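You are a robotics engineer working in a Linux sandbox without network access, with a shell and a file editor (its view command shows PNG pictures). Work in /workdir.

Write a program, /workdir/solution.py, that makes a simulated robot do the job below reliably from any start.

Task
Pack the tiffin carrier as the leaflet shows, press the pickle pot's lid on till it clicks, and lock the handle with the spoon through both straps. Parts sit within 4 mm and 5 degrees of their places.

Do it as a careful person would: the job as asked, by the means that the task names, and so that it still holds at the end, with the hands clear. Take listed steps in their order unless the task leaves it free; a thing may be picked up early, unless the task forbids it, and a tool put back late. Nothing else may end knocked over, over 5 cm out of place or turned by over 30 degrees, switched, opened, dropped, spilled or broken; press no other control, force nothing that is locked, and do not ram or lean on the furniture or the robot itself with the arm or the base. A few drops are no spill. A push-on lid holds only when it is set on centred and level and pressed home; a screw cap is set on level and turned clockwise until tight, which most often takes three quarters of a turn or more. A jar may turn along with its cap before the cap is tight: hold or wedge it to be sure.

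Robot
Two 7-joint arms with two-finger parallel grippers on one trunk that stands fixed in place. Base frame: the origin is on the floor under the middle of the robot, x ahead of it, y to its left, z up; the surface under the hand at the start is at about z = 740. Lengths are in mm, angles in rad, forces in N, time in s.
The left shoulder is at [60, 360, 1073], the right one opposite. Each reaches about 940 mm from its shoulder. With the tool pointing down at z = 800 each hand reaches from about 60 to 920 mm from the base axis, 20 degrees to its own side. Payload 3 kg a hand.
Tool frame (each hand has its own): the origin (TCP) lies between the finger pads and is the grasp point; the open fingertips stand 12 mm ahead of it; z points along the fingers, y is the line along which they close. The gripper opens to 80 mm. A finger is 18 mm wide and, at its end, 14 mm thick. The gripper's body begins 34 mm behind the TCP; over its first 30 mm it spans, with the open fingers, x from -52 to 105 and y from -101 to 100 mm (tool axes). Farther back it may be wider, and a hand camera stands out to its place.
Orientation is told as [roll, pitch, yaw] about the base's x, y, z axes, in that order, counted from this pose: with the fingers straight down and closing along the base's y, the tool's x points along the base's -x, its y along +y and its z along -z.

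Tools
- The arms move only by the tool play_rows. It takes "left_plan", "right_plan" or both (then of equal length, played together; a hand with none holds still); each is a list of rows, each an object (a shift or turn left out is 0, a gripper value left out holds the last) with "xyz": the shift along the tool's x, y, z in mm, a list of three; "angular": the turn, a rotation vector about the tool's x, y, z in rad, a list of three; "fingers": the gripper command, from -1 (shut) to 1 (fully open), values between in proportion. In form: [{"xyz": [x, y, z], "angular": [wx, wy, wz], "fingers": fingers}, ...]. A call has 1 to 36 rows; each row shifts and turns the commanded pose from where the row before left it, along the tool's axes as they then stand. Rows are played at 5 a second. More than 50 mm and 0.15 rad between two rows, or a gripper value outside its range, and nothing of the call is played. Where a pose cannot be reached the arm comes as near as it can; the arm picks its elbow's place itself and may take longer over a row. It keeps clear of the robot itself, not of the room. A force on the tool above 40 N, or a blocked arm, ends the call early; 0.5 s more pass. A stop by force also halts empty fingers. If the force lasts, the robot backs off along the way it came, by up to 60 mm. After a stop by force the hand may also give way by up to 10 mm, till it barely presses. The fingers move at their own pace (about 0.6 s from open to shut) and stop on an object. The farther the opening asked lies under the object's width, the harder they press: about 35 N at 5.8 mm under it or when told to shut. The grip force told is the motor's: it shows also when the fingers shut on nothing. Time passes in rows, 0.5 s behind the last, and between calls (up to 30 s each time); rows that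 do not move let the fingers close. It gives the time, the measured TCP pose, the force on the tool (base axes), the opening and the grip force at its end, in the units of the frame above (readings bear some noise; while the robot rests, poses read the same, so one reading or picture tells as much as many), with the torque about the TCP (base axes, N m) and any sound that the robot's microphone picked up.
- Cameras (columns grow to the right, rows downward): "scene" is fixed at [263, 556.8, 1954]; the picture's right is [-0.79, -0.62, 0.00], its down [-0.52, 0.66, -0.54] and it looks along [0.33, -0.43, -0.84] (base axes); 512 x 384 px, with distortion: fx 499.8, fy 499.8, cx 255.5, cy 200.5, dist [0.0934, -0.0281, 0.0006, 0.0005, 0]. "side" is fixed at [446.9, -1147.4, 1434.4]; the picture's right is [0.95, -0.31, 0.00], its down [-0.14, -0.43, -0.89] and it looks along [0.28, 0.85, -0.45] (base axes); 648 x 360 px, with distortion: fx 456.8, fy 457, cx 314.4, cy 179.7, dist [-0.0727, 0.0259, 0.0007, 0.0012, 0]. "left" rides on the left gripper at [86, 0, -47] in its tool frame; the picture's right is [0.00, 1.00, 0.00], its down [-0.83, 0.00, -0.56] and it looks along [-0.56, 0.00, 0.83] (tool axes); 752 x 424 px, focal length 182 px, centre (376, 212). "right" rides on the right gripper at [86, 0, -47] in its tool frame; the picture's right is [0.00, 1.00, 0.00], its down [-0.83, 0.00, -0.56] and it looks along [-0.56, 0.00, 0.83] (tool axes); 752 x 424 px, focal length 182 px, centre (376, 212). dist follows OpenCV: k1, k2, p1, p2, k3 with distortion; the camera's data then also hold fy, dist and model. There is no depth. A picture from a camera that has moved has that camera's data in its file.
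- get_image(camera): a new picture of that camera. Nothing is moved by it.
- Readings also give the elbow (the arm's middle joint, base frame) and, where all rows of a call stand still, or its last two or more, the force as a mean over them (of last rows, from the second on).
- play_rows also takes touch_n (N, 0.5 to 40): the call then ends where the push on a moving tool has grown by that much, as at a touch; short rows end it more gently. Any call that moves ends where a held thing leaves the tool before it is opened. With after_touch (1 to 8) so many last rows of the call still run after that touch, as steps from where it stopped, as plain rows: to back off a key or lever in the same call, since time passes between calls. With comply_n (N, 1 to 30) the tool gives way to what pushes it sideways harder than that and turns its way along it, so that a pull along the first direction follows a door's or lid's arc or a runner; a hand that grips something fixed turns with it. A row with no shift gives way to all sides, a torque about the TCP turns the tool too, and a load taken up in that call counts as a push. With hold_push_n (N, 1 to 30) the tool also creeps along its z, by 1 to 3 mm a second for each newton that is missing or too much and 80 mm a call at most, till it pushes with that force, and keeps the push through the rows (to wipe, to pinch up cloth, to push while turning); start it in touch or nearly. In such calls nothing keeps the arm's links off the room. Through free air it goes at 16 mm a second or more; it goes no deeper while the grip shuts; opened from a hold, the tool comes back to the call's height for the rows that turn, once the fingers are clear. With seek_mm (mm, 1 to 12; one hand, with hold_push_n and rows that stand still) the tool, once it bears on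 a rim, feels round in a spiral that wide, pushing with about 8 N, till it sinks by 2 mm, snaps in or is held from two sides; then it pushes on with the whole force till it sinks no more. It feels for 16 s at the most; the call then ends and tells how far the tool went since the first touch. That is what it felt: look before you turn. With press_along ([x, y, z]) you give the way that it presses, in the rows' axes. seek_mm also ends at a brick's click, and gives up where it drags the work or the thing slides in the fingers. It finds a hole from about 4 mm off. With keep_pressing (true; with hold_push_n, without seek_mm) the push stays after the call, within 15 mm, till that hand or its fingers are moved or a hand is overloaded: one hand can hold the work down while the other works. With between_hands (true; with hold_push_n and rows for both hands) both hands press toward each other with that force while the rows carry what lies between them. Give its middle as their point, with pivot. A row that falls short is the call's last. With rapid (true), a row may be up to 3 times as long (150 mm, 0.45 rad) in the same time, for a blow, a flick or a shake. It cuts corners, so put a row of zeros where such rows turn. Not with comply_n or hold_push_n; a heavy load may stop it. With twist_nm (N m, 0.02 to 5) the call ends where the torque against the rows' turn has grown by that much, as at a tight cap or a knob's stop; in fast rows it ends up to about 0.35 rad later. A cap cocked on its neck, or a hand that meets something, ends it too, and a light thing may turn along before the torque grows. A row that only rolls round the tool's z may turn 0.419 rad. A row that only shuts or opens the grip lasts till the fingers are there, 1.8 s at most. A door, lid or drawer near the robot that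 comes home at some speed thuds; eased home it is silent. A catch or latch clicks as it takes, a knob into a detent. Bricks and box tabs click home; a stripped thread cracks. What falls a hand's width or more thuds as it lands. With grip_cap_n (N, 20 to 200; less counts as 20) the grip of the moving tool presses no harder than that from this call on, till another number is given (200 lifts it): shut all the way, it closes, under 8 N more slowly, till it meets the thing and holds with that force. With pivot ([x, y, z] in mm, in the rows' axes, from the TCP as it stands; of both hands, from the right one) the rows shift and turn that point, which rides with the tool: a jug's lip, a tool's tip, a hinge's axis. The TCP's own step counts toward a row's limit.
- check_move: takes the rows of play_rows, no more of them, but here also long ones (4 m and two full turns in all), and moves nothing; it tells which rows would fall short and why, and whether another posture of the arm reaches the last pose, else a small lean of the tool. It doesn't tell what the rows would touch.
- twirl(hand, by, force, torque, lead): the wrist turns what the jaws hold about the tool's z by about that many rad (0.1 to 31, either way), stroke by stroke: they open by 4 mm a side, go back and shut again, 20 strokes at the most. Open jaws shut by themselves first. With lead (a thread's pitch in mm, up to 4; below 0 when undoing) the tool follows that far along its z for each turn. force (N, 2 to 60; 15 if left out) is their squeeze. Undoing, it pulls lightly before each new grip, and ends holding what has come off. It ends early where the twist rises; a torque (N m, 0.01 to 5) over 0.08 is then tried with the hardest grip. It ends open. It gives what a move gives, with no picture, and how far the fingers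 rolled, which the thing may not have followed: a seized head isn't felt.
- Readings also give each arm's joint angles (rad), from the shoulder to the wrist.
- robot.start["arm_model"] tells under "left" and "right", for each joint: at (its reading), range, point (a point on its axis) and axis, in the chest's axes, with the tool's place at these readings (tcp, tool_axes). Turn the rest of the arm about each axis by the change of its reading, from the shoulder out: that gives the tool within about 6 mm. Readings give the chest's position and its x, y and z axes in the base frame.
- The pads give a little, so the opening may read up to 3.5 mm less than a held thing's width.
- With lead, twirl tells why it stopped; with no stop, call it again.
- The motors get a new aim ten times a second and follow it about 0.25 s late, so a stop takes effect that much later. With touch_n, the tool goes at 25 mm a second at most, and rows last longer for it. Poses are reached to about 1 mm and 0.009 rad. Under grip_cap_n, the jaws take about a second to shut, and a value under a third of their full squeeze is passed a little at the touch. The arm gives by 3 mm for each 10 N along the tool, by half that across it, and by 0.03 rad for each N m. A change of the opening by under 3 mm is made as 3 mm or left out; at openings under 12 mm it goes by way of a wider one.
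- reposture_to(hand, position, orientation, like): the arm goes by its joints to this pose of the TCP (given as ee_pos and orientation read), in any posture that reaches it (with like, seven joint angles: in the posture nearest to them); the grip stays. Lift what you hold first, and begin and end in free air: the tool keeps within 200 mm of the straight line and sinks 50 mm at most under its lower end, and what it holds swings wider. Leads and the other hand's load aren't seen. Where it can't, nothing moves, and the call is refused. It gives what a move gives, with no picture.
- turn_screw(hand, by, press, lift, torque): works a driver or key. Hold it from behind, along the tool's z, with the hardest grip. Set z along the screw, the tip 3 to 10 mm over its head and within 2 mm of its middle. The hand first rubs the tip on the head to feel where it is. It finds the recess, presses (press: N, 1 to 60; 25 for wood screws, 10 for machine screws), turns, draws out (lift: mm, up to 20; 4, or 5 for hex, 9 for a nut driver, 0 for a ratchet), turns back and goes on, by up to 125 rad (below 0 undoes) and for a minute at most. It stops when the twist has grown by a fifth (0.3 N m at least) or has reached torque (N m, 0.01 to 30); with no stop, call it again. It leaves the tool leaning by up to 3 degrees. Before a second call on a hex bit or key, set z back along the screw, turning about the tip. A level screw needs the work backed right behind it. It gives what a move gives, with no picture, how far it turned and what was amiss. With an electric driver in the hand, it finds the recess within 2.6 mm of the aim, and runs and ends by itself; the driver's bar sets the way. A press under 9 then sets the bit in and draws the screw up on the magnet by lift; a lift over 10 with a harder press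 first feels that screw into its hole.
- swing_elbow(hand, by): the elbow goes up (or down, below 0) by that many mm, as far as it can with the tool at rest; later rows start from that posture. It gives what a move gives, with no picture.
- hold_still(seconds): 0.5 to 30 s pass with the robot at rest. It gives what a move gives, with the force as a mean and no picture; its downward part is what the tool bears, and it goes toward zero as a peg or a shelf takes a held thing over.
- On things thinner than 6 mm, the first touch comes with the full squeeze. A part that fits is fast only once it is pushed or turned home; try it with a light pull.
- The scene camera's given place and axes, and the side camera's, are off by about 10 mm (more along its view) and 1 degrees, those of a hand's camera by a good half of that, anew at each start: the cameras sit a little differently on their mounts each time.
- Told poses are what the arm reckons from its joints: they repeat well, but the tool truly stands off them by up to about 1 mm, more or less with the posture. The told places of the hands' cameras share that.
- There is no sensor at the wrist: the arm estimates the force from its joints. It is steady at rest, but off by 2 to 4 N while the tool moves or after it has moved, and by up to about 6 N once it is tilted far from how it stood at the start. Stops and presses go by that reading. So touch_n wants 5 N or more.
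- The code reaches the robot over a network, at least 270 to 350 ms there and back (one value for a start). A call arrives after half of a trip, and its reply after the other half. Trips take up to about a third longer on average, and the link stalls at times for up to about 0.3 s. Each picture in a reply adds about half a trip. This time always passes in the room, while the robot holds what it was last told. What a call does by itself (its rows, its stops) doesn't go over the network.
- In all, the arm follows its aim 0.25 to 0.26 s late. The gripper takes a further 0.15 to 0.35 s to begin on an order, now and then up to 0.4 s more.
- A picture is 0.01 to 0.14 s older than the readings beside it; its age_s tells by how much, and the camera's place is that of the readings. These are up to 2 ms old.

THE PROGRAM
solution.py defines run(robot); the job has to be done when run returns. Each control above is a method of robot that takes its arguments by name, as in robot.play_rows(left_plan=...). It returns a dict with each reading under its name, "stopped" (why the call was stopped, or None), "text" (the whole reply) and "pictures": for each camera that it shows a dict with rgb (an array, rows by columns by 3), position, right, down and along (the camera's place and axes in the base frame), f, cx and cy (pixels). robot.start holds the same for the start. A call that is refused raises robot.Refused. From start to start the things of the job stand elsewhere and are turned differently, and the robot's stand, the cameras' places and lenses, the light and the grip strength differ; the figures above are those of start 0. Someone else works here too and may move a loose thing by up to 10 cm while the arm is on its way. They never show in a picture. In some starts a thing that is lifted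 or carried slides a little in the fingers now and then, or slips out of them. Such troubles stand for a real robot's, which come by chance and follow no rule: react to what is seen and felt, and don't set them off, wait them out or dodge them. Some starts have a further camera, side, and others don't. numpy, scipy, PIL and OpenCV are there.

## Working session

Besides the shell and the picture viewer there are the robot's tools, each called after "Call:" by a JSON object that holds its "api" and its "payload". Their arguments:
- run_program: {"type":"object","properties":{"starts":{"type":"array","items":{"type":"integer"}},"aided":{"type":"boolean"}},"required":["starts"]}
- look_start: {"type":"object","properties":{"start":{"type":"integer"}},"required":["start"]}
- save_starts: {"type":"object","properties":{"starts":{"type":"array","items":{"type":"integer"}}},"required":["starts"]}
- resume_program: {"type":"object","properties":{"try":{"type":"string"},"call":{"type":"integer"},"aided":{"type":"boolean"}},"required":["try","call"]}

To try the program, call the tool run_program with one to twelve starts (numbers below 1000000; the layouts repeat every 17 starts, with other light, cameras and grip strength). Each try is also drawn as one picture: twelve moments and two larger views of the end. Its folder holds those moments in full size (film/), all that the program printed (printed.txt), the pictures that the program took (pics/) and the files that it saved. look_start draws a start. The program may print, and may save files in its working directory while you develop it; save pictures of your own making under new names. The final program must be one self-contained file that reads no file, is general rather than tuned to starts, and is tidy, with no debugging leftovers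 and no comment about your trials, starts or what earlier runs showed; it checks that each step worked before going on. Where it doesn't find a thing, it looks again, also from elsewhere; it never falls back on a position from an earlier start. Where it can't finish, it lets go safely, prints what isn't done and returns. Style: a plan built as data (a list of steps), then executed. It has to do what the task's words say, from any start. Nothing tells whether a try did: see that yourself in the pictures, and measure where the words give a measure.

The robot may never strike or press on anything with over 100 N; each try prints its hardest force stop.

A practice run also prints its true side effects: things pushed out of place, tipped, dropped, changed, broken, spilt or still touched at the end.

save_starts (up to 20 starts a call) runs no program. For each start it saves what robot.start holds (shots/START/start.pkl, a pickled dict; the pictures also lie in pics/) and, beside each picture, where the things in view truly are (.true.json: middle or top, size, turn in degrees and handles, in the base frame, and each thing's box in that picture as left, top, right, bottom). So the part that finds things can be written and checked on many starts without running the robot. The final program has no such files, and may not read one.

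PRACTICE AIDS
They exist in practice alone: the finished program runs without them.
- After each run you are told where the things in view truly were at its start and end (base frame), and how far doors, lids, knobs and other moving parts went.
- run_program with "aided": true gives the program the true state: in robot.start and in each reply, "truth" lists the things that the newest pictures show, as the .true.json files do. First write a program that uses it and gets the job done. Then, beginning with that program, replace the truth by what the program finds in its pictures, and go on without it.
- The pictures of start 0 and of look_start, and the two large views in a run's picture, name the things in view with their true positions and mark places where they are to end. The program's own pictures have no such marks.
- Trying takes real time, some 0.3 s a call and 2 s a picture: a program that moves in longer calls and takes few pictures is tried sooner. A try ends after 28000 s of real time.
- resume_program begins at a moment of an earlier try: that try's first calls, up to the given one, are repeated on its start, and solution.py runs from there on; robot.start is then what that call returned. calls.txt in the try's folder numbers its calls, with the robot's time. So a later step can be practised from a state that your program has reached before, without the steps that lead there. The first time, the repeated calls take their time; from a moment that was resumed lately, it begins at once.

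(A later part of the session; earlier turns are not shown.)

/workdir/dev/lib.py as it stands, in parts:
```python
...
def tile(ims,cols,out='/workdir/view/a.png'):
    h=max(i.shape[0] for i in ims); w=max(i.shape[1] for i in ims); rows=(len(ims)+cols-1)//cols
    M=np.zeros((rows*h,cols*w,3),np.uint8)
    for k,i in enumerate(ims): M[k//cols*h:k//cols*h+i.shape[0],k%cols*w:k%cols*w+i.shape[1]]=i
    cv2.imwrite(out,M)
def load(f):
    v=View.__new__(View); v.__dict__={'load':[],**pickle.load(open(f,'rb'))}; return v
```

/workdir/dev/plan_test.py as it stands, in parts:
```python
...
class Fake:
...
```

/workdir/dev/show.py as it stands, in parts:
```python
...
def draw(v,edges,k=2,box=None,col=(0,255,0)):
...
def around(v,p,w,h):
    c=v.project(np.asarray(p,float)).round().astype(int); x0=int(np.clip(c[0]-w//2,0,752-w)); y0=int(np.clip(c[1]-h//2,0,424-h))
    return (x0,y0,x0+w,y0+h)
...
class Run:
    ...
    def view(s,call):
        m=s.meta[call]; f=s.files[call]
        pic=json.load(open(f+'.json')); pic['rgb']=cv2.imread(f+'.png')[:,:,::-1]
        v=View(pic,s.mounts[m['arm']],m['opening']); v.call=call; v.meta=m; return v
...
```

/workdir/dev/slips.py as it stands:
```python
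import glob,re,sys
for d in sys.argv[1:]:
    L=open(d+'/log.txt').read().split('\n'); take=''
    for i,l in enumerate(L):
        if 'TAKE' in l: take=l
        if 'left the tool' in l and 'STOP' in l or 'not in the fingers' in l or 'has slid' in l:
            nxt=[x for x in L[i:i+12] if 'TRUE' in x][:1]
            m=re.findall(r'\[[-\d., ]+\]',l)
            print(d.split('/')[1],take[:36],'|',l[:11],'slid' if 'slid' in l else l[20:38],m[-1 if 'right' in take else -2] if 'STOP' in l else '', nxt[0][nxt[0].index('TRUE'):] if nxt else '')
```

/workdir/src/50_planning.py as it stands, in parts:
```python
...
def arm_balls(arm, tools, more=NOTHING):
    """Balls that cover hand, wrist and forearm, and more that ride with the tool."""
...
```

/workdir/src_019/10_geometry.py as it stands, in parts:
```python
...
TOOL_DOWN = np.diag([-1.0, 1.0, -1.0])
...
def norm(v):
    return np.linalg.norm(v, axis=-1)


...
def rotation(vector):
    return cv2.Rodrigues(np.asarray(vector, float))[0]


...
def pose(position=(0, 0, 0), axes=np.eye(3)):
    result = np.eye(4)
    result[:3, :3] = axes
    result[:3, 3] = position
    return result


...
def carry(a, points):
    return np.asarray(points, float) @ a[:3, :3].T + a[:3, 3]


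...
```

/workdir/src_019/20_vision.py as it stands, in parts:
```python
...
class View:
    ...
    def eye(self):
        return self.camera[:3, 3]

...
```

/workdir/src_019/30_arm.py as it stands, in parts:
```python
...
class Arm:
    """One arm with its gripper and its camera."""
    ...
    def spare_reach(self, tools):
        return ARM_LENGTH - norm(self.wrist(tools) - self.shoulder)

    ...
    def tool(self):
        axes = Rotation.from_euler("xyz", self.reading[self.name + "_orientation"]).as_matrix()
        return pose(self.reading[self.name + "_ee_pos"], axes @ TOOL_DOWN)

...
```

Call:
{"api": "run_program", "payload": {"starts": [8,15,13,17,18,20,21,22,23,24,27,29], "aided": true}}

```text
start 8: the program ran to its end; ended at 703 s after 457 calls; force stops 0; side effects: none; picture: runs/020_start8/film.png
truly, at the start (base frame, mm): tiffin frame middle [809.0, 120.0, 837.0], turned -46.0 degrees; chicken rice tin middle [626.0, 280.0, 766.0], turned 94.0 degrees; curry tin middle [907.0, -106.0, 766.0], turned -104.0 degrees; salad tin middle [952.0, 286.0, 766.0], turned -91.0 degrees; pickle pot middle [776.0, 446.0, 754.0], turned 22.0 degrees; tiffin lid middle [670.0, -316.0, 754.0], turned 147.0 degrees; tiffin handle middle [815.0, -334.0, 765.0], turned -65.0 degrees; tiffin spoon middle [669.0, -93.0, 759.0], turned -93.0 degrees; pickle pot lid middle [679.0, 439.0, 746.0], turned -140.0 degrees; spoon rest middle [669.0, -93.0, 749.0], turned -93.0 degrees
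truly, at the end (base frame, mm): tiffin frame middle [650.0, 84.0, 837.0], turned -111.0 degrees; chicken rice tin middle [650.0, 85.0, 770.0], turned -7.0 degrees; curry tin middle [650.0, 85.0, 816.0], turned -108.0 degrees; salad tin middle [650.0, 85.0, 862.0], turned 33.0 degrees; pickle pot middle [651.0, 86.0, 860.0], turned -60.0 degrees; tiffin lid middle [650.0, 85.0, 896.0], turned 176.0 degrees; tiffin handle middle [649.0, 84.0, 935.0], turned 69.0 degrees; tiffin spoon middle [645.0, 73.0, 915.0], turned -111.0 degrees; pickle pot lid middle [651.0, 86.0, 872.0], turned 138.0 degrees
Trying to lock the handle with the spoon: a move ended early (stopped in row 4 (right hand): the held thing left the tool; the commanded pose is now the measured one).
done

start 15: the program ran to its end; ended at 757 s after 462 calls; force stops 0; side effects: none; picture: runs/020_start15/film.png
truly, at the start (base frame, mm): tiffin frame middle [821.0, 177.0, 837.0], turned -79.0 degrees; chicken rice tin middle [641.0, 311.0, 766.0], turned -82.0 degrees; curry tin middle [793.0, 0.0, 766.0], turned -52.0 degrees; salad tin middle [812.0, 340.0, 766.0], turned 67.0 degrees; pickle pot middle [604.0, 440.0, 754.0], turned 58.0 degrees; tiffin lid middle [620.0, -98.0, 754.0], turned -94.0 degrees; tiffin handle middle [763.0, -252.0, 765.0], turned -110.0 degrees; tiffin spoon middle [628.0, 125.0, 759.0], turned -87.0 degrees; pickle pot lid middle [650.0, 546.0, 746.0], turned -90.0 degrees; spoon rest middle [628.0, 125.0, 749.0], turned -87.0 degrees
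truly, at the end (base frame, mm): tiffin frame middle [767.0, 210.0, 837.0], turned -109.0 degrees; chicken rice tin middle [768.0, 210.0, 770.0], turned 169.0 degrees; curry tin middle [769.0, 211.0, 816.0], turned -51.0 degrees; salad tin middle [768.0, 210.0, 862.0], turned 136.0 degrees; pickle pot middle [770.0, 209.0, 860.0], turned 110.0 degrees; tiffin lid middle [768.0, 211.0, 896.0], turned -17.0 degrees; tiffin handle middle [769.0, 211.0, 935.0], turned 70.0 degrees; tiffin spoon middle [764.0, 198.0, 915.0], turned -109.0 degrees; pickle pot lid middle [770.0, 209.0, 872.0], turned -78.0 degrees
Trying to stand the frame where both hands reach it: the frame is not where it was set down.
Trying to set the pickle pot in the salad tin: a move ended early (stopped in row 7 (left hand): the held thing left the tool; the commanded pose is now the measured one).
Trying to lay the tiffin lid on the salad tin: a move ended early (stopped in row 7 (left hand): the held thing left the tool; the commanded pose is now the measured one).
done

start 13: the program ran to its end; ended at 628 s after 409 calls; force stops 0; side effects: none; picture: runs/020_start13/film.png
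truly, at the start (base frame, mm): tiffin frame middle [764.0, -53.0, 837.0], turned -90.0 degrees; chicken rice tin middle [609.0, 244.0, 766.0], turned -124.0 degrees; curry tin middle [813.0, -251.0, 766.0], turned -47.0 degrees; salad tin middle [826.0, 257.0, 766.0], turned 142.0 degrees; pickle pot middle [557.0, 31.0, 754.0], turned -70.0 degrees; tiffin lid middle [607.0, -173.0, 754.0], turned -103.0 degrees; tiffin handle middle [652.0, -474.0, 765.0], turned 177.0 degrees; tiffin spoon middle [635.0, 37.0, 759.0], turned -99.0 degrees; pickle pot lid middle [759.0, 123.0, 746.0], turned 161.0 degrees; spoon rest middle [635.0, 37.0, 749.0], turned -99.0 degrees
truly, at the end (base frame, mm): tiffin frame middle [808.0, -115.0, 837.0], turned -110.0 degrees; chicken rice tin middle [807.0, -115.0, 770.0], turned 176.0 degrees; curry tin middle [807.0, -115.0, 816.0], turned -67.0 degrees; salad tin middle [806.0, -116.0, 862.0], turned 72.0 degrees; pickle pot middle [807.0, -115.0, 860.0], turned -79.0 degrees; tiffin lid middle [807.0, -114.0, 896.0], turned -91.0 degrees; tiffin handle middle [807.0, -115.0, 935.0], turned -109.0 degrees; tiffin spoon middle [803.0, -126.0, 915.0], turned -110.0 degrees; pickle pot lid middle [807.0, -115.0, 872.0], turned 152.0 degrees
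done

start 17: the program ran to its end; ended at 613 s after 403 calls; force stops 0; side effects: none; picture: runs/020_start17/film.png
truly, at the start (base frame, mm): tiffin frame middle [831.0, -1.0, 837.0], turned -177.0 degrees; chicken rice tin middle [651.0, 153.0, 766.0], turned -88.0 degrees; curry tin middle [831.0, -208.0, 766.0], turned 103.0 degrees; salad tin middle [846.0, 207.0, 766.0], turned 78.0 degrees; pickle pot middle [746.0, 353.0, 754.0], turned 118.0 degrees; tiffin lid middle [661.0, -288.0, 754.0], turned -31.0 degrees; tiffin handle middle [830.0, -376.0, 765.0], turned 74.0 degrees; tiffin spoon middle [653.0, -28.0, 759.0], turned -75.0 degrees; pickle pot lid middle [656.0, 379.0, 746.0], turned -33.0 degrees; spoon rest middle [653.0, -28.0, 749.0], turned -75.0 degrees
truly, at the end (base frame, mm): tiffin frame middle [732.0, 42.0, 837.0], turned -110.0 degrees; chicken rice tin middle [733.0, 43.0, 770.0], turned -88.0 degrees; curry tin middle [733.0, 41.0, 816.0], turned 123.0 degrees; salad tin middle [733.0, 42.0, 862.0], turned 38.0 degrees; pickle pot middle [734.0, 41.0, 860.0], turned 49.0 degrees; tiffin lid middle [733.0, 42.0, 896.0], turned -11.0 degrees; tiffin handle middle [732.0, 41.0, 935.0], turned 70.0 degrees; tiffin spoon middle [727.0, 31.0, 915.0], turned -109.0 degrees; pickle pot lid middle [734.0, 41.0, 872.0], turned -103.0 degrees
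Trying to set the pickle pot in the salad tin: a move ended early (stopped in row 6 (left hand): the held thing left the tool; the commanded pose is now the measured one).
done

start 18: the program ran to its end; ended at 613 s after 383 calls; force stops 0; side effects: none; picture: runs/020_start18/film.png
truly, at the start (base frame, mm): tiffin frame middle [814.0, 30.0, 837.0], turned 44.0 degrees; chicken rice tin middle [664.0, 269.0, 766.0], turned -92.0 degrees; curry tin middle [808.0, -133.0, 766.0], turned 179.0 degrees; salad tin middle [825.0, 258.0, 766.0], turned -179.0 degrees; pickle pot middle [683.0, 490.0, 754.0], turned -124.0 degrees; tiffin lid middle [612.0, -159.0, 754.0], turned -90.0 degrees; tiffin handle middle [720.0, -372.0, 765.0], turned -80.0 degrees; tiffin spoon middle [605.0, 94.0, 759.0], turned -110.0 degrees; pickle pot lid middle [589.0, 429.0, 746.0], turned -44.0 degrees; spoon rest middle [605.0, 94.0, 749.0], turned -110.0 degrees
truly, at the end (base frame, mm): tiffin frame middle [735.0, 35.0, 837.0], turned 70.0 degrees; chicken rice tin middle [736.0, 34.0, 770.0], turned 158.0 degrees; curry tin middle [736.0, 34.0, 816.0], turned 178.0 degrees; salad tin middle [736.0, 35.0, 862.0], turned 112.0 degrees; pickle pot middle [736.0, 35.0, 860.0], turned 156.0 degrees; tiffin lid middle [736.0, 35.0, 896.0], turned -120.0 degrees; tiffin handle middle [735.0, 34.0, 935.0], turned 70.0 degrees; tiffin spoon middle [731.0, 25.0, 915.0], turned -109.0 degrees; pickle pot lid middle [736.0, 35.0, 872.0], turned -121.0 degrees
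Trying to slip the handle over both straps: the handle is not where it was.
done

start 20: the program ran to its end; ended at 643 s after 416 calls; force stops 0; side effects: none; picture: runs/020_start20/film.png
truly, at the start (base frame, mm): tiffin frame middle [751.0, 225.0, 837.0], turned -89.0 degrees; chicken rice tin middle [653.0, 412.0, 766.0], turned -87.0 degrees; curry tin middle [839.0, 6.0, 766.0], turned -26.0 degrees; salad tin middle [808.0, 395.0, 766.0], turned 25.0 degrees; pickle pot middle [665.0, 519.0, 754.0], turned -1.0 degrees; tiffin lid middle [614.0, -17.0, 754.0], turned -80.0 degrees; tiffin handle middle [760.0, -194.0, 765.0], turned 125.0 degrees; tiffin spoon middle [610.0, 189.0, 759.0], turned -106.0 degrees; pickle pot lid middle [750.0, 573.0, 746.0], turned -47.0 degrees; spoon rest middle [610.0, 189.0, 749.0], turned -106.0 degrees
truly, at the end (base frame, mm): tiffin frame middle [748.0, 226.0, 837.0], turned -110.0 degrees; chicken rice tin middle [748.0, 226.0, 770.0], turned -38.0 degrees; curry tin middle [748.0, 225.0, 816.0], turned 14.0 degrees; salad tin middle [749.0, 225.0, 862.0], turned 144.0 degrees; pickle pot middle [748.0, 223.0, 860.0], turned 19.0 degrees; tiffin lid middle [749.0, 225.0, 896.0], turned -20.0 degrees; tiffin handle middle [749.0, 226.0, 935.0], turned -109.0 degrees; tiffin spoon middle [744.0, 215.0, 915.0], turned -111.0 degrees; pickle pot lid middle [748.0, 223.0, 872.0], turned -37.0 degrees
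Trying to set the salad tin on the curry tin: a move ended early (stopped in row 14 (left hand): the held thing left the tool; the commanded pose is now the measured one).
done

start 21: the program ran to its end; ended at 572 s after 371 calls; force stops 0; side effects: none; picture: runs/020_start21/film.png
truly, at the start (base frame, mm): tiffin frame middle [772.0, 64.0, 837.0], turned -90.0 degrees; chicken rice tin middle [642.0, 296.0, 766.0], turned 104.0 degrees; curry tin middle [791.0, -137.0, 766.0], turned -91.0 degrees; salad tin middle [848.0, 328.0, 766.0], turned -77.0 degrees; pickle pot middle [846.0, 468.0, 754.0], turned -64.0 degrees; tiffin lid middle [627.0, -119.0, 754.0], turned -166.0 degrees; tiffin handle middle [659.0, -332.0, 765.0], turned -72.0 degrees; tiffin spoon middle [585.0, 98.0, 759.0], turned -76.0 degrees; pickle pot lid middle [743.0, 465.0, 746.0], turned 8.0 degrees; spoon rest middle [585.0, 98.0, 749.0], turned -76.0 degrees
truly, at the end (base frame, mm): tiffin frame middle [676.0, 155.0, 837.0], turned -90.0 degrees; chicken rice tin middle [676.0, 154.0, 770.0], turned 63.0 degrees; curry tin middle [677.0, 155.0, 816.0], turned -21.0 degrees; salad tin middle [677.0, 155.0, 862.0], turned -167.0 degrees; pickle pot middle [679.0, 154.0, 860.0], turned -134.0 degrees; tiffin lid middle [678.0, 155.0, 896.0], turned -175.0 degrees; tiffin handle middle [676.0, 154.0, 935.0], turned 91.0 degrees; tiffin spoon middle [676.0, 143.0, 915.0], turned -89.0 degrees; pickle pot lid middle [679.0, 154.0, 872.0], turned -52.0 degrees
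done

start 22: the program ran to its end; ended at 613 s after 383 calls; force stops 0; side effects: none; picture: runs/020_start22/film.png
truly, at the start (base frame, mm): tiffin frame middle [775.0, -163.0, 837.0], turned -8.0 degrees; chicken rice tin middle [652.0, 23.0, 766.0], turned -63.0 degrees; curry tin middle [843.0, -380.0, 766.0], turned 13.0 degrees; salad tin middle [825.0, 30.0, 766.0], turned 60.0 degrees; pickle pot middle [604.0, 157.0, 754.0], turned -136.0 degrees; tiffin lid middle [670.0, -385.0, 754.0], turned -12.0 degrees; tiffin handle middle [648.0, -578.0, 765.0], turned 160.0 degrees; tiffin spoon middle [655.0, -192.0, 759.0], turned -87.0 degrees; pickle pot lid middle [685.0, 263.0, 746.0], turned 37.0 degrees; spoon rest middle [655.0, -192.0, 749.0], turned -87.0 degrees
truly, at the end (base frame, mm): tiffin frame middle [735.0, -90.0, 837.0], turned 69.0 degrees; chicken rice tin middle [736.0, -90.0, 770.0], turned -34.0 degrees; curry tin middle [736.0, -90.0, 816.0], turned 53.0 degrees; salad tin middle [738.0, -92.0, 862.0], turned 71.0 degrees; pickle pot middle [738.0, -91.0, 860.0], turned -147.0 degrees; tiffin lid middle [737.0, -89.0, 896.0], turned 18.0 degrees; tiffin handle middle [736.0, -90.0, 935.0], turned -111.0 degrees; tiffin spoon middle [731.0, -98.0, 915.0], turned -110.0 degrees; pickle pot lid middle [738.0, -91.0, 872.0], turned -33.0 degrees
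Trying to stand the frame where both hands reach it: the frame is not where it was.
done

start 23: the program ran to its end; ended at 634 s after 406 calls; force stops 0; side effects: none; picture: runs/020_start23/film.png
truly, at the start (base frame, mm): tiffin frame middle [813.0, 85.0, 837.0], turned -96.0 degrees; chicken rice tin middle [581.0, 283.0, 766.0], turned -84.0 degrees; curry tin middle [831.0, -162.0, 766.0], turned -132.0 degrees; salad tin middle [840.0, 252.0, 766.0], turned -111.0 degrees; pickle pot middle [691.0, 276.0, 754.0], turned 40.0 degrees; tiffin lid middle [636.0, -198.0, 754.0], turned -78.0 degrees; tiffin handle middle [656.0, -354.0, 765.0], turned -78.0 degrees; tiffin spoon middle [627.0, 18.0, 759.0], turned -116.0 degrees; pickle pot lid middle [734.0, 414.0, 746.0], turned 4.0 degrees; spoon rest middle [627.0, 18.0, 749.0], turned -116.0 degrees
truly, at the end (base frame, mm): tiffin frame middle [735.0, 13.0, 837.0], turned -111.0 degrees; chicken rice tin middle [736.0, 12.0, 770.0], turned 175.0 degrees; curry tin middle [736.0, 12.0, 816.0], turned -134.0 degrees; salad tin middle [736.0, 13.0, 862.0], turned -173.0 degrees; pickle pot middle [737.0, 13.0, 860.0], turned -2.0 degrees; tiffin lid middle [736.0, 13.0, 896.0], turned -78.0 degrees; tiffin handle middle [735.0, 11.0, 935.0], turned 69.0 degrees; tiffin spoon middle [731.0, 2.0, 915.0], turned -110.0 degrees; pickle pot lid middle [737.0, 13.0, 872.0], turned -66.0 degrees
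Trying to set the pickle pot in the salad tin: a move ended early (stopped in row 8 (left hand): the held thing left the tool; the commanded pose is now the measured one).
done

start 24: the program ran to its end; ended at 796 s after 540 calls; force stops 0; side effects: none; picture: runs/020_start24/film.png
truly, at the start (base frame, mm): tiffin frame middle [730.0, 1.0, 837.0], turned -57.0 degrees; chicken rice tin middle [658.0, 214.0, 766.0], turned -37.0 degrees; curry tin middle [790.0, -207.0, 766.0], turned 178.0 degrees; salad tin middle [919.0, 189.0, 766.0], turned -147.0 degrees; pickle pot middle [846.0, 370.0, 754.0], turned 6.0 degrees; tiffin lid middle [653.0, -184.0, 754.0], turned 3.0 degrees; tiffin handle middle [639.0, -367.0, 765.0], turned 53.0 degrees; tiffin spoon middle [584.0, -2.0, 759.0], turned -79.0 degrees; pickle pot lid middle [709.0, 347.0, 746.0], turned 91.0 degrees; spoon rest middle [584.0, -2.0, 749.0], turned -79.0 degrees
truly, at the end (base frame, mm): tiffin frame middle [707.0, 26.0, 837.0], turned -110.0 degrees; chicken rice tin middle [707.0, 26.0, 770.0], turned -126.0 degrees; curry tin middle [707.0, 26.0, 816.0], turned -133.0 degrees; salad tin middle [706.0, 26.0, 862.0], turned -96.0 degrees; pickle pot middle [707.0, 27.0, 860.0], turned -64.0 degrees; tiffin lid middle [653.0, -184.0, 754.0], turned 3.0 degrees; tiffin handle middle [639.0, -367.0, 765.0], turned 53.0 degrees; tiffin spoon middle [584.0, -2.0, 759.0], turned -79.0 degrees; pickle pot lid middle [707.0, 27.0, 880.0], turned 125.0 degrees
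Trying to lay the pot's lid on the pot: a move ended early (stopped in row 19 (left hand): the held thing left the tool; the commanded pose is now the measured one).
Trying to lay the pot's lid on the pot: the pot lid is not seated.
Trying to lay the pot's lid on the pot: the pot lid is not seated.
Trying to lay the pot's lid on the pot: the pot lid is not seated.
Trying to lay the pot's lid on the pot: the pot lid is not seated.
Trying to lay the pot's lid on the pot: the pot lid is not seated.
Trying to lay the pot's lid on the pot: the pot lid is not seated.
Trying to lay the pot's lid on the pot: the pot lid is not in the fingers.
Trying to lay the pot's lid on the pot: the pot lid is not seated.
Trying to lay the pot's lid on the pot: the pot lid is not seated.
Not done: lay the pot's lid on the pot

start 27: the program ran to its end; ended at 652 s after 402 calls; force stops 0; side effects: none; picture: runs/020_start27/film.png
truly, at the start (base frame, mm): tiffin frame middle [756.0, 14.0, 837.0], turned 147.0 degrees; chicken rice tin middle [676.0, 271.0, 766.0], turned 82.0 degrees; curry tin middle [807.0, -190.0, 766.0], turned 98.0 degrees; salad tin middle [838.0, 246.0, 766.0], turned -13.0 degrees; pickle pot middle [695.0, 158.0, 754.0], turned -98.0 degrees; tiffin lid middle [639.0, -206.0, 754.0], turned 158.0 degrees; tiffin handle middle [679.0, -446.0, 765.0], turned 130.0 degrees; tiffin spoon middle [599.0, 66.0, 759.0], turned -70.0 degrees; pickle pot lid middle [819.0, 363.0, 746.0], turned 119.0 degrees; spoon rest middle [599.0, 66.0, 749.0], turned -70.0 degrees
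truly, at the end (base frame, mm): tiffin frame middle [781.0, 77.0, 837.0], turned 90.0 degrees; chicken rice tin middle [781.0, 75.0, 770.0], turned 2.0 degrees; curry tin middle [781.0, 76.0, 816.0], turned 174.0 degrees; salad tin middle [780.0, 76.0, 862.0], turned -44.0 degrees; pickle pot middle [782.0, 77.0, 860.0], turned -139.0 degrees; tiffin lid middle [781.0, 76.0, 896.0], turned -105.0 degrees; tiffin handle middle [782.0, 77.0, 935.0], turned -91.0 degrees; tiffin spoon middle [782.0, 64.0, 915.0], turned -91.0 degrees
Trying to lay the tiffin lid on the salad tin: a move ended early (stopped in row 8 (left hand): the held thing left the tool; the commanded pose is now the measured one).
done

start 29: the program ran to its end; ended at 626 s after 393 calls; force stops 0; side effects: none; picture: runs/020_start29/film.png
truly, at the start (base frame, mm): tiffin frame middle [787.0, 135.0, 837.0], turned 98.0 degrees; chicken rice tin middle [631.0, 233.0, 766.0], turned -170.0 degrees; curry tin middle [830.0, -80.0, 766.0], turned -32.0 degrees; salad tin middle [916.0, 312.0, 766.0], turned -8.0 degrees; pickle pot middle [825.0, 440.0, 754.0], turned -177.0 degrees; tiffin lid middle [654.0, -221.0, 754.0], turned 119.0 degrees; tiffin handle middle [760.0, -416.0, 765.0], turned 136.0 degrees; tiffin spoon middle [585.0, 27.0, 759.0], turned -110.0 degrees; pickle pot lid middle [580.0, 385.0, 746.0], turned 40.0 degrees; spoon rest middle [585.0, 27.0, 749.0], turned -110.0 degrees; leaflet middle [1035.0, -93.0, 873.0], turned -87.0 degrees
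truly, at the end (base frame, mm): tiffin frame middle [709.0, 52.0, 837.0], turned 70.0 degrees; chicken rice tin middle [709.0, 51.0, 770.0], turned 101.0 degrees; curry tin middle [708.0, 51.0, 816.0], turned -73.0 degrees; salad tin middle [708.0, 53.0, 862.0], turned 24.0 degrees; pickle pot middle [707.0, 53.0, 860.0], turned 104.0 degrees; tiffin lid middle [708.0, 52.0, 896.0], turned 139.0 degrees; tiffin handle middle [708.0, 51.0, 935.0], turned -109.0 degrees; tiffin spoon middle [704.0, 41.0, 915.0], turned -109.0 degrees; pickle pot lid middle [707.0, 53.0, 872.0], turned -30.0 degrees
Trying to lay the tiffin lid on the salad tin: a move ended early (stopped in row 4 (right hand): the held thing left the tool; the commanded pose is now the measured one).
done
```

```bash
cd /workdir; python3 dev/slips.py runs/020*; grep -n -A14 "left the tool" runs/020_start24/log.txt | cut -c1-200 | head -30; echo; grep -B3 -A6 "left the tool" runs/020_start8/log.txt | cut -c1-200 | head -14; echo;  grep -B9 -A6 "not where it was set" runs/020_start15/log.txt | cut -c1-200
```

```text
020_start15 [168 325s] TAKE pickle pot left lean | [180 343s]  topped in row 7 (l [662.4, 362.7, 850.4] TRUE [651, 381, 754] z740 y77 t0
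020_start15 [279 482s] TAKE tiffin lid left lean | [291 500s]  topped in row 7 (l [736.1, -21.3, 784.3] TRUE [707, -56, 754] z740 y-78 t0
020_start17 [159 277s] TAKE pickle pot left lean | [171 296s]  topped in row 6 (l [712.0, 252.7, 783.9] TRUE [730, 305, 754] z740 y117 t0
020_start20 [124 236s] TAKE salad tin left lean  | [136 254s]  topped in row 14 ( [648.3, 301.2, 830.4] TRUE [660, 368, 766] z740 y74 t0
020_start23 [161 293s] TAKE pickle pot left lean | [173 312s]  topped in row 8 (l [734.4, 164.8, 849.2] TRUE [742, 173, 754] z740 y26 t0
020_start24 [197 348s] TAKE pot lid left lean -0 | [209 369s]  topped in row 19 ( [803.5, 121.1, 920.6] TRUE [806, 91, 746] z740 y-86 t180
020_start24 [448 677s] TAKE pot lid left lean -0 | [458 690s]  he pot lid is not   TRUE [675, 138, 761] z754 y156 t178
020_start27 [247 415s] TAKE tiffin lid left lean | [259 436s]  topped in row 8 (l [721.3, -106.6, 790.1] TRUE [699, -143, 754] z740 y177 t0
020_start29 [247 416s] TAKE tiffin lid right lea | [260 438s]  topped in row 4 (r [735.3, -208.1, 783.1] TRUE [664, -222, 754] z740 y120 t0
020_start8 [366 584s] TAKE spoon right lean 15. | [378 600s]  topped in row 4 (r [664.8, -171.7, 838.6] TRUE [668, -95, 759] z756 y-93 t0
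107:[209 369s]    STOP stopped in row 19 (left hand): the held thing left the tool; the comma [803.5, 121.1, 920.6] [422.2, -451.3, 1081.4]
108:[209 369s] TROUBLE a move ended early (stopped in row 19 (left hand): the held thing left the tool; the commanded pose is now the measured one)
109-[221 386s]  detect pot lid [806.   90.7 741.3] y0.0 t0.0 0.67/139 TRUE [806, 91, 746] z740 y-86 t180
110-[221 386s] TAKE pot lid left lean -36.0 cost 25.8 to [676. 286. 740.] y10.0 t0.0
111-[224 392s]    take pot_lid d [-0.4  0.   0.9] [0. 0. 0.] 1.00/68 [806.   90.3 740.9] y90.0 t0.0 TRUE [806, 91, 746] z740 y-86 t180
112-[226 394s]    take pot_lid d [ 0.1 -0.   0.6] [0. 0. 0.] 0.99/134 [806.1  90.4 740.6] y90.0 t0.0 TRUE [806, 91, 746] z740 y-86 t180
113-[228 398s]    take pot_lid d [-0.   0.   0.8] [0. 0. 0.] 0.97/197 [806.   90.3 740.8] y90.0 t0.0 TRUE [806, 91, 746] z740 y-86 t180
114-[232 403s]    held [-0.1  0.1 -1.4] [0.  0.3 0. ] 0.93/42 disp1.5 o46.4 at [805.9  89.8 753.6] y90.1 t0.6 TRUE [806, 91, 757] z751 y-85 t180
115-[234 408s]    held [ 0.2 -0.1 -0.2] [ 0.1 -0.1 -0. ] 0.98/44 disp0.3 o46.4 at [676.6 285.8 755.2] y10.1 t0.2 TRUE [677, 286, 760] z754 y-165 t179
116-[236 412s]    STOP stopped in row 9 (left hand): the force on the tool changed by as much [676.2, 286.6, 755.2] [422.2, -451.1, 1081.5]
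117-[242 418s]    locate pot_lid d [ 0.5 -0.3  0.8] [ 0.1  2.6 -0. ] 1.00/138 [676.6 285.8 740.8] y10.0 t2.6 TRUE [677, 287, 746] z740 y-165 t180
118-[242 418s] TAKE pot lid left lean -0.0 cost 2.6 to [706.1  25.6 867.5] y-69.9 t0.0
119-[245 422s]    take pot_lid d [-0.2  0.3  1. ] [0. 0. 0.] 0.97/67 [676.4 286.2 741. ] y-10.0 t0.0 TRUE [677, 287, 746] z740 y-165 t180
120-[247 425s]    take pot_lid d [-0.1 -0.   0.8] [0. 0. 0.] 0.99/136 [676.3 286.1 740.8] y-10.0 t0.0 TRUE [677, 287, 746] z740 y-165 t180
121-[249 428s]    take pot_lid d [0.2 0.1 0.4] [0. 0. 0.] 0.98/200 [676.5 286.2 740.4] y-10.0 t0.0 TRUE [677, 287, 746] z740 y-165 t180
122-[253 433s]    held [0.5 0.1 0.4] [0.  0.3 0. ] 0.98/49 disp0.8 o46.4 at [675.9 287.1 753.9] y-10.0 t0.3 TRUE [677, 288, 760] z754 y-165 t180

[369 588s]    take spoon d [0.4 0.1 0.9] [0. 0. 0.] 1.00/157 [668.6 -93.2 761.4] y-92.7 t0.0 TRUE [669, -93, 759] z756 y-93 t0
[371 590s]    take spoon d [-0.2  0.1  0.5] [ 0.   0.  -0.1] 1.00/313 [668.6 -93.  761. ] y-92.7 t0.0 TRUE [669, -93, 759] z756 y-93 t0
[373 593s]    take spoon d [ 0.1 -0.1  0.7] [0. 0. 0.] 1.00/471 [668.5 -93.1 761.2] y-92.7 t0.0 TRUE [669, -93, 759] z756 y-93 t0
[378 600s]    STOP stopped in row 4 (right hand): the held thing left the tool; the comma [419.2, 449.5, 1081.9] [664.8, -171.7, 838.6]
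[378 600s] TROUBLE a move ended early (stopped in row 4 (right hand): the held thing left the tool; the commanded pose is now the measured one)
[390 618s]  detect spoon [667.3 -94.9 760.7] y-92.4 t0.0 1.00/471 TRUE [668, -95, 759] z756 y-93 t0
[390 618s] TAKE spoon right lean 15.0 cost 8.6 to [644.6  72.5 917. ] y-110.8 t0.0
[393 623s]    take spoon d [0.7 0.3 1.4] [ 0.  0. -0.] 0.96/154 [667.6 -95.6 761.9] y-92.5 t0.0 TRUE [668, -95, 759] z756 y-93 t0
[395 625s]    take spoon d [-0.4  0.   0.8] [ 0.  0. -0.] 0.97/306 [667.6 -95.2 761.3] y-92.5 t0.0 TRUE [668, -95, 759] z756 y-93 t0
[397 628s]    take spoon d [-0.3 -0.   0.5] [0. 0. 0.] 0.98/463 [667.7 -94.9 761. ] y-92.5 t0.0 TRUE [668, -95, 759] z756 y-93 t0
[403 638s]    gauge outline d [2.2 0.6 1.2] [ 0.   0.  -0.4] 0.91/127 [648.6  81.4 741.2] y-111.2 t0.0 TRUE [650, 84, 837] z740 y-111 t0

[31 102s]    take frame d [-0.3 -0.4 -1.2] [0.  0.  0.1] 0.85/246 [821.8 177.3 738.8] y100.8 t0.0 TRUE [821, 177, 837] z740 y-79 t0
[33 104s]    take frame d [-0.   0.1 -1.3] [ 0.   0.  -0.1] 0.84/488 [821.7 177.3 738.7] y100.7 t0.0 TRUE [821, 177, 837] z740 y-79 t0
[35 108s]    take frame d [ 0.   0.1 -1. ] [ 0.  0. -0.] 0.81/707 [821.6 177.3 739. ] y100.6 t0.0 TRUE [821, 177, 837] z740 y-79 t0
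[39 112s]    held [-2.8 -0.1  0.6] [-0.1  0.8  0.3] 0.77/208 disp3.2 o2.9 at [821.3 179.7 753.6] y101.0 t0.4 TRUE [821, 177, 852] z754 y-79 t1
[41 116s]    held [ 0.8 -0.5 -0.3] [-0.2 -0.2  0.4] 0.76/214 disp1.3 o2.9 at [764.6 203.1 754.3] y70.1 t0.2 TRUE [765, 203, 852] z754 y-110 t0
[43 122s]    STOP stopped in row 10 (left hand): the force on the tool changed by as muc [785.1, 261.2, 915.2] [420.5, -450.4, 1078.7]
[46 126s]    MOVED tiffin frame [769.0, 215.0, 838.0] [769.0, 217.0, 867.0] yaw -110.0 -110.0 tilt 0
[48 128s]    MOVED tiffin frame [769.0, 217.0, 867.0] [769.0, 217.0, 913.0] yaw -110.0 -110.0 tilt 0
[49 128s]    locate frame d [ 4.  -4.5  2.3] [-0.9 -1.4 -3.3] 0.17/102 [769.8 206.6 742.3] y66.7 t1.7 TRUE [769, 217, 912] z815 y-110 t0
[49 128s] TROUBLE the frame is not where it was set down
[50 129s]    MOVED tiffin frame [769.0, 217.0, 912.0] [765.0, 213.0, 845.0] yaw -110.0 -109.0 tilt 2
[50 129s]    MOVED salad tin [812.0, 340.0, 766.0] [813.0, 343.0, 766.0] yaw 67.0 67.0 tilt 0
[51 131s]    MOVED tiffin frame [765.0, 213.0, 845.0] [767.0, 210.0, 837.0] yaw -109.0 -109.0 tilt 0
[58 142s]  detect frame [767.8 211.2 739.4] y70.7 t0.0 0.88/706 TRUE [767, 210, 837] z740 y-109 t0
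[59 163s] ===== 2 set the rice tin in the frame
[59 163s] TAKE rice tin left lean -0.0 cost 0.3 to [767.8 211.2 744. ] y70.7 t0.0
```

```bash
cd /workdir; cat > dev/fk.py <<'EOF'
exec(open('/workdir/dev/plan_test.py').read().split("if __name__")[0])
rb=Fake(0); ARMS={n:Arm(rb,n) for n in('left','right')}
def fk(name,j):
    m=rb.start['arm_model'][name]; T=np.eye(4); pts=[];axs=[]
    for p,a,q0,q in zip(m['point'],m['axis'],m['at'],j):
        p=np.array(p,float);a=np.array(a,float); pts.append(carry(T,p)); axs.append(T[:3,:3]@a)
        T=T@pose(p)@pose((0,0,0),rotation(a*(q-q0)))@pose(-p)
    o=np.array([0,0,1073.]); return np.array(pts)+o,np.array(axs),carry(T,m['tcp'])+o
if __name__=='__main__':
  rows=[]
  for d in sys.argv[1:]:
    for c,n,j,p,o in pickle.load(open(d+'/meta.pk','rb'))['JOINTS']:
        arm=ARMS[n]; tool=pose(p,Rotation.from_euler('xyz',o).as_matrix()@TOOL_DOWN)
        if p[2]>1000: continue
        pts,axs,tcp=fk(n,j); w=pts[4]+(p-tcp); b=w-arm.side*axs[5]*78
        cs,r=arm_balls(arm,tool[None]); cs=cs[0][-6:]
        rows.append((norm(w-cs[0]),norm(b-cs[1]),b[2]-cs[1][2],j[0],j[2],j[3],j[4],arm.spare_reach(tool),b[2],c,int(d.split('start')[1])))
  rows=np.array(rows); print(len(rows)); print(np.percentile(rows[:,:9],[0,1,10,50,90,99,100],axis=0).round(2))
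  print(rows[np.argsort(-rows[:,1])[:400:40]].round(2))
EOF
python3 dev/fk.py runs/020*
```

```text
2609
[[   0.03    0.02  -12.62   -1.03   -1.66    0.74   -1.09    6.01  891.36]
 [   0.26    0.34   -7.21   -0.27   -0.43    0.8    -0.76    9.73  945.26]
 [   1.33    1.98   -0.24   -0.     -0.18    1.06   -0.3    31.59  983.81]
 [   7.08    9.45    0.01    0.3     0.07    1.43   -0.05   81.55 1115.34]
 [  19.86   24.78    3.94    0.58    0.38    1.98    0.23  195.77 1196.65]
 [  40.94   51.04   16.01    0.86    0.63    2.27    0.65  302.28 1206.65]
 [ 150.65  197.25  133.52    2.07    1.65    2.74    2.17  413.05 1213.65]]
[[ 150.65  197.25  133.52    0.42    0.27    2.      2.17  302.6  1210.68  369.     23.  ]
 [  32.55   38.61    9.4    -0.1     0.3     1.     -0.94   31.26 1003.71  149.      8.  ]
 [  26.2    35.23    0.1     0.67   -0.37    2.26    0.43  272.7   995.24   59.     23.  ]
 [  27.32   32.41   12.78    0.42    0.16    1.63   -0.52  121.07 1154.23  144.     29.  ]
 [  24.9    29.71    5.9     0.48    0.05    1.62   -0.5   118.23 1134.52   47.     18.  ]
 [  20.54   27.46   -0.33    0.16    0.37    1.69   -0.39  130.97 1000.47   82.     24.  ]
 [  21.31   25.37   10.99   -0.12    0.08    1.54   -0.42  102.46  979.6   313.     27.  ]
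 [  14.52   23.91   -7.39   -0.14    0.82    1.15   -0.38   41.92 1121.3   385.     27.  ]
 [  18.54   22.75    3.51    0.08    0.16    1.81   -0.33  157.14 1165.99  105.     20.  ]
 [  17.76   21.27    1.81    0.32   -0.17    1.33    0.41   66.82 1004.2   308.     20.  ]]
```

```bash
cd /workdir; sed -n 40,52p runs/020_start15/calls.txt; cat > /tmp/s.py <<'EOF'
exec(open('/workdir/dev/show.py').read())
r=Run('020_start15'); ims=[]
for c in (35,41,47,49):
    v=r.view(c); print(c,v.opening,v.tool[:3,3]); ims.append(draw(v,[],2,(226,60,526,300)))
tile(ims,2)
for j in pickle.load(open(r.dir+'/meta.pk','rb'))['JOINTS']:
    if 41<j[0]<52: print(j[0],j[3],j[4])
EOF
python3 /tmp/s.py
```

```text
40 116.2 s play_rows
41 116.6 s get_image
42 118.9 s play_rows
43 121.8 s play_rows
44 123.2 s play_rows
45 124.2 s play_rows
46 125.7 s play_rows
47 126.0 s get_image
48 127.7 s play_rows
49 128.0 s get_image
50 129.2 s play_rows
51 131.0 s play_rows
52 132.8 s play_rows
35 29.8 [810.326 237.707 915.031]
41 2.9 [785.854 260.77  929.455]
47 29.8 [785.851 261.528 944.112]
49 29.8 [785.956 261.382 990.051]
42 [784.9, 260.3, 922.6] [0.009, 0.0, -0.361]
43 [785.1, 261.2, 915.2] [0.007, 0.0, -0.361]
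44 [785.2, 260.7, 914.9] [0.012, 0.003, -0.361]
45 [785.2, 260.8, 914.9] [0.012, 0.003, -0.361]
46 [784.7, 261.0, 944.3] [0.016, 0.004, -0.361]
48 [785.1, 261.2, 990.2] [0.016, 0.004, -0.361]
50 [785.4, 260.9, 991.7] [0.011, 0.004, -0.361]
51 [418.9, -450.9, 1078.8] [0.002, 0.002, 0.0]
```

View /workdir/view/a.png

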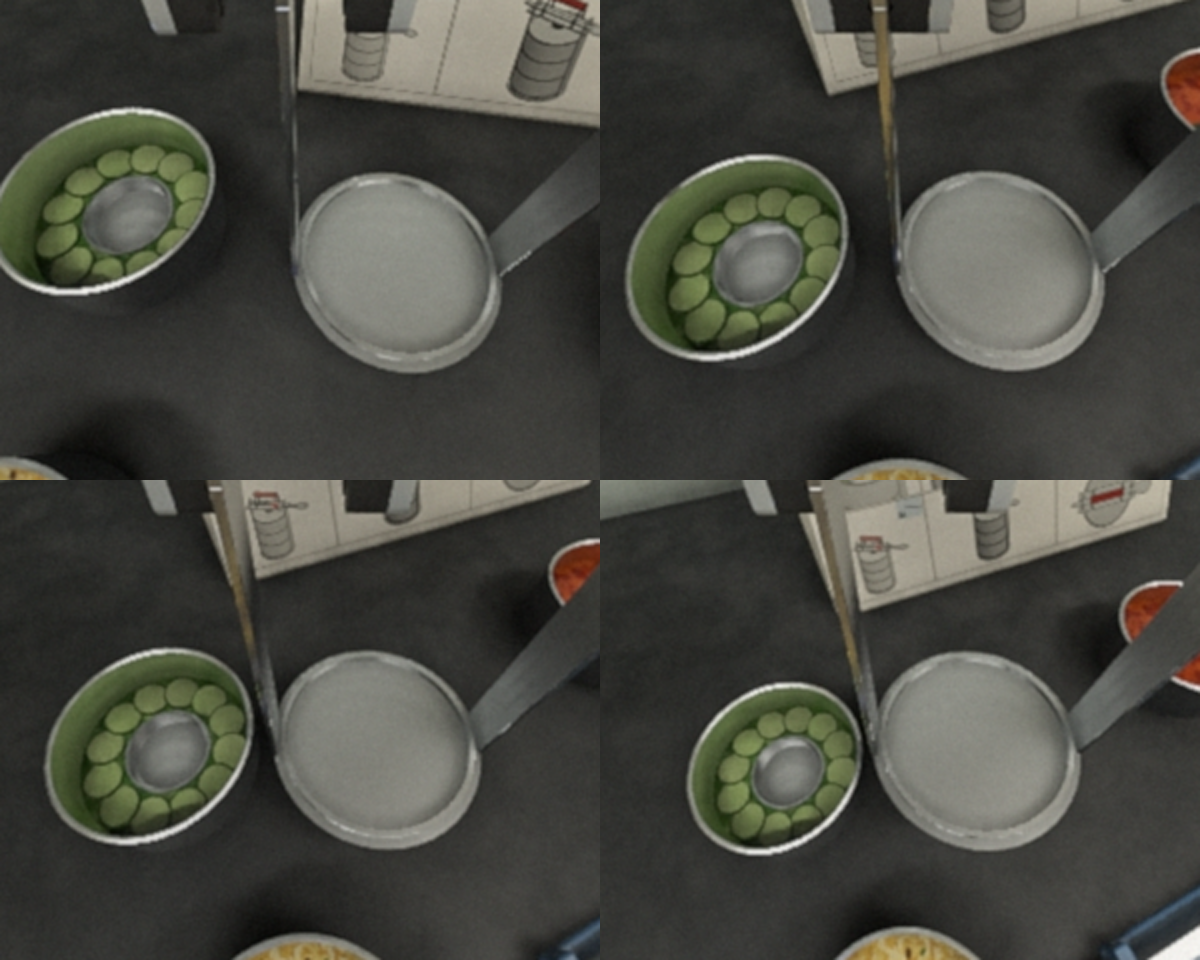

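```bash
cd /workdir; grep -l -E "set down|not seated" runs/*/log.txt; grep -h MOVED runs/01[6-9]*/log.txt runs/020*/log.txt | python3 -c "
import sys,re
for l in sys.stdin:
    m=re.findall(r'\[([-\d.]+), ([-\d.]+), ([-\d.]+)\]',l)
    if float(m[1][2])-float(m[0][2])>2: print(l.strip()[:150])
" | head -20; grep -h -B7 "set down" runs/01[89]*/log.txt | cut -c1-170 | head -30
```

```text
runs/015_start0/log.txt
runs/016_start0/log.txt
runs/020_start15/log.txt
runs/020_start24/log.txt
[389 610s]    MOVED tiffin frame [735.0, 40.0, 837.0] [747.0, 37.0, 844.0] yaw -110.0 -110.0 tilt 7
[389 610s]    MOVED chicken rice tin [734.0, 40.0, 770.0] [738.0, 39.0, 777.0] yaw -88.0 -88.0 tilt 7
[389 610s]    MOVED curry tin [734.0, 41.0, 816.0] [744.0, 39.0, 823.0] yaw 123.0 123.0 tilt 7
[389 610s]    MOVED salad tin [733.0, 41.0, 862.0] [749.0, 37.0, 869.0] yaw 38.0 38.0 tilt 7
[389 610s]    MOVED pickle pot [734.0, 42.0, 860.0] [749.0, 38.0, 867.0] yaw 47.0 48.0 tilt 7
[389 610s]    MOVED tiffin lid [734.0, 41.0, 896.0] [754.0, 36.0, 902.0] yaw 167.0 167.0 tilt 7
[389 610s]    MOVED pickle pot lid [734.0, 42.0, 872.0] [750.0, 37.0, 879.0] yaw -103.0 -103.0 tilt 7
[46 126s]    MOVED tiffin frame [769.0, 215.0, 838.0] [769.0, 217.0, 867.0] yaw -110.0 -110.0 tilt 0
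[48 128s]    MOVED tiffin frame [769.0, 217.0, 867.0] [769.0, 217.0, 913.0] yaw -110.0 -110.0 tilt 0
```

```bash
cd /workdir; cat > /tmp/s.py <<'EOF'
exec(open('/workdir/dev/show.py').read())
r=Run('020_start24'); ims=[]
cs=[c for c in sorted(r.meta) if 198<c<254]; print(cs)
for c in (200,202,204,208,216,218,220,245,247,249,253,232):
    if c not in r.meta: continue
    v=r.view(c); t=v.meta['truth']['pickle pot lid']['centre']; print(c,t,norm(v.eye-t))
    w=int(182*90/norm(v.eye-t)); w=min(w,300)
    im=draw(v,[],1,around(v,t,w,w)); ims.append(cv2.resize(im,(300,300),interpolation=cv2.INTER_CUBIC))
tile(ims,4)
EOF
python3 /tmp/s.py
```

```text
[200, 202, 204, 208, 217, 219, 221, 224, 226, 228, 232, 234, 240, 242, 245, 247, 249, 253]
200 [709.0, 347.0, 746.0] 181.13679126080447
202 [709.0, 347.0, 746.0] 127.66098136276469
204 [709.0, 347.0, 746.0] 97.47912317324071
208 [709.0, 347.0, 759.0] 98.19967661071756
245 [677.0, 287.0, 746.0] 180.59523299942975
247 [677.0, 287.0, 746.0] 126.1784752290596
249 [677.0, 287.0, 746.0] 97.64048730329614
253 [677.0, 288.0, 760.0] 97.4136306987941
232 [806.0, 91.0, 757.0] 102.09232440006454
```

View /workdir/view/a.png

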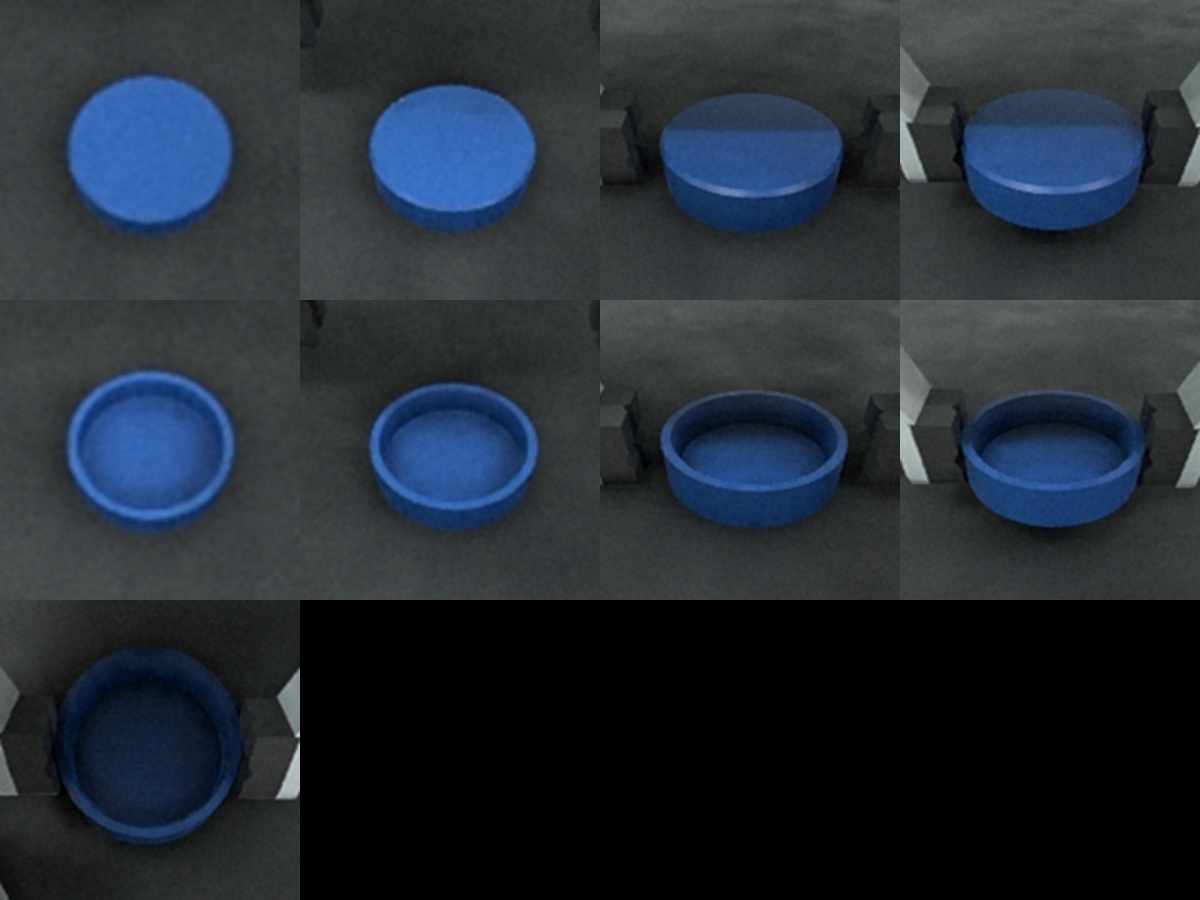

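```bash
cd /workdir; grep -A12 "^\[311" runs/018_start5/log.txt | cut -c1-170 | head -12; cat > /tmp/s.py <<'EOF'
exec(open('/workdir/dev/show.py').read())
r=Run('018_start5'); ims=[]
cs=[c for c in sorted(r.meta) if 311<c]; t=np.array([810,-316,758.])
cs=sorted(cs,key=lambda c:norm(r.view(c).eye-t))[:4]+[302,304]
for c in cs:
    v=r.view(c); tt=v.meta['truth']['tiffin handle']; t=tt['centre']; print(c,tt,norm(v.eye-t))
    w=int(182*200/norm(v.eye-t)); w=min(w,400)
    im=draw(v,[],1,around(v,t,w,w)); ims.append(cv2.resize(im,(400,400),interpolation=cv2.INTER_CUBIC))
tile(ims,3)
EOF
python3 /tmp/s.py | cut -c1-330
```

```text
[311 493s]    STOP stopped in row 14 (right hand): the held thing left the tool; the commanded pose is now th [0.4, 1.1, 1.2] [0.6, 0.3, -0.7]
[311 493s] TROUBLE a move ended early (stopped in row 14 (right hand): the held thing left the tool; the commanded pose is now the measured one)
[322 509s]  detect handle None TRUE [810, -316, 758] z738 y-155 t93
[322 509s]    locate handle d [ 0.6 -0.2 -0.4] [0.3 0.7 0.2] 0.01/2 [732.6 -92.  909.6] y-110.9 t0.8 TRUE [810, -316, 758] z738 y-155 t93
[348 559s]  detect handle None TRUE [810, -316, 758] z738 y-155 t93
[374 619s]  detect handle None TRUE [810, -316, 758] z738 y-155 t93
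[374 619s] TROUBLE the handle is not to be seen
[382 640s]  detect handle None TRUE [810, -316, 758] z738 y-155 t93
[382 640s]    locate handle d [ 0.8 -0.4 -0.1] [ 0.4  0.5 -0.5] 0.01/2 [732.3 -92.1 909.9] y-111.6 t0.6 TRUE [810, -316, 758] z738 y-155 t93
[408 692s]  detect handle None TRUE [810, -316, 758] z738 y-155 t93
[434 749s]  detect handle None TRUE [810, -316, 758] z738 y-155 t93
[434 749s] TROUBLE the handle is not to be seen
428 {'name': 'tiffin handle', 'centre': [810.0, -316.0, 758.0], 'size': [142.0, 38.0, 50.0], 'yaw': -155.0, 'tilt': 93, 'foot_top_z': [738.0, 778.0]} 277.37575649832587
368 {'name': 'tiffin handle', 'centre': [810.0, -316.0, 758.0], 'size': [142.0, 38.0, 50.0], 'yaw': -155.0, 'tilt': 93, 'foot_top_z': [738.0, 778.0]} 278.0137728121666
432 {'name': 'tiffin handle', 'centre': [810.0, -316.0, 758.0], 'size': [142.0, 38.0, 50.0], 'yaw': -155.0, 'tilt': 93, 'foot_top_z': [738.0, 778.0]} 281.59067673123883
372 {'name': 'tiffin handle', 'centre': [810.0, -316.0, 758.0], 'size': [142.0, 38.0, 50.0], 'yaw': -155.0, 'tilt': 93, 'foot_top_z': [738.0, 778.0]} 283.0916198327596
302 {'name': 'tiffin handle', 'centre': [708.0, -524.0, 765.0], 'size': [142.0, 38.0, 50.0], 'yaw': 179.0, 'tilt': 0, 'foot_top_z': [740.0, 790.0]} 202.36618420432788
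304 {'name': 'tiffin handle', 'centre': [708.0, -524.0, 765.0], 'size': [142.0, 38.0, 50.0], 'yaw': 179.0, 'tilt': 0, 'foot_top_z': [740.0, 790.0]} 144.43582384228148
```

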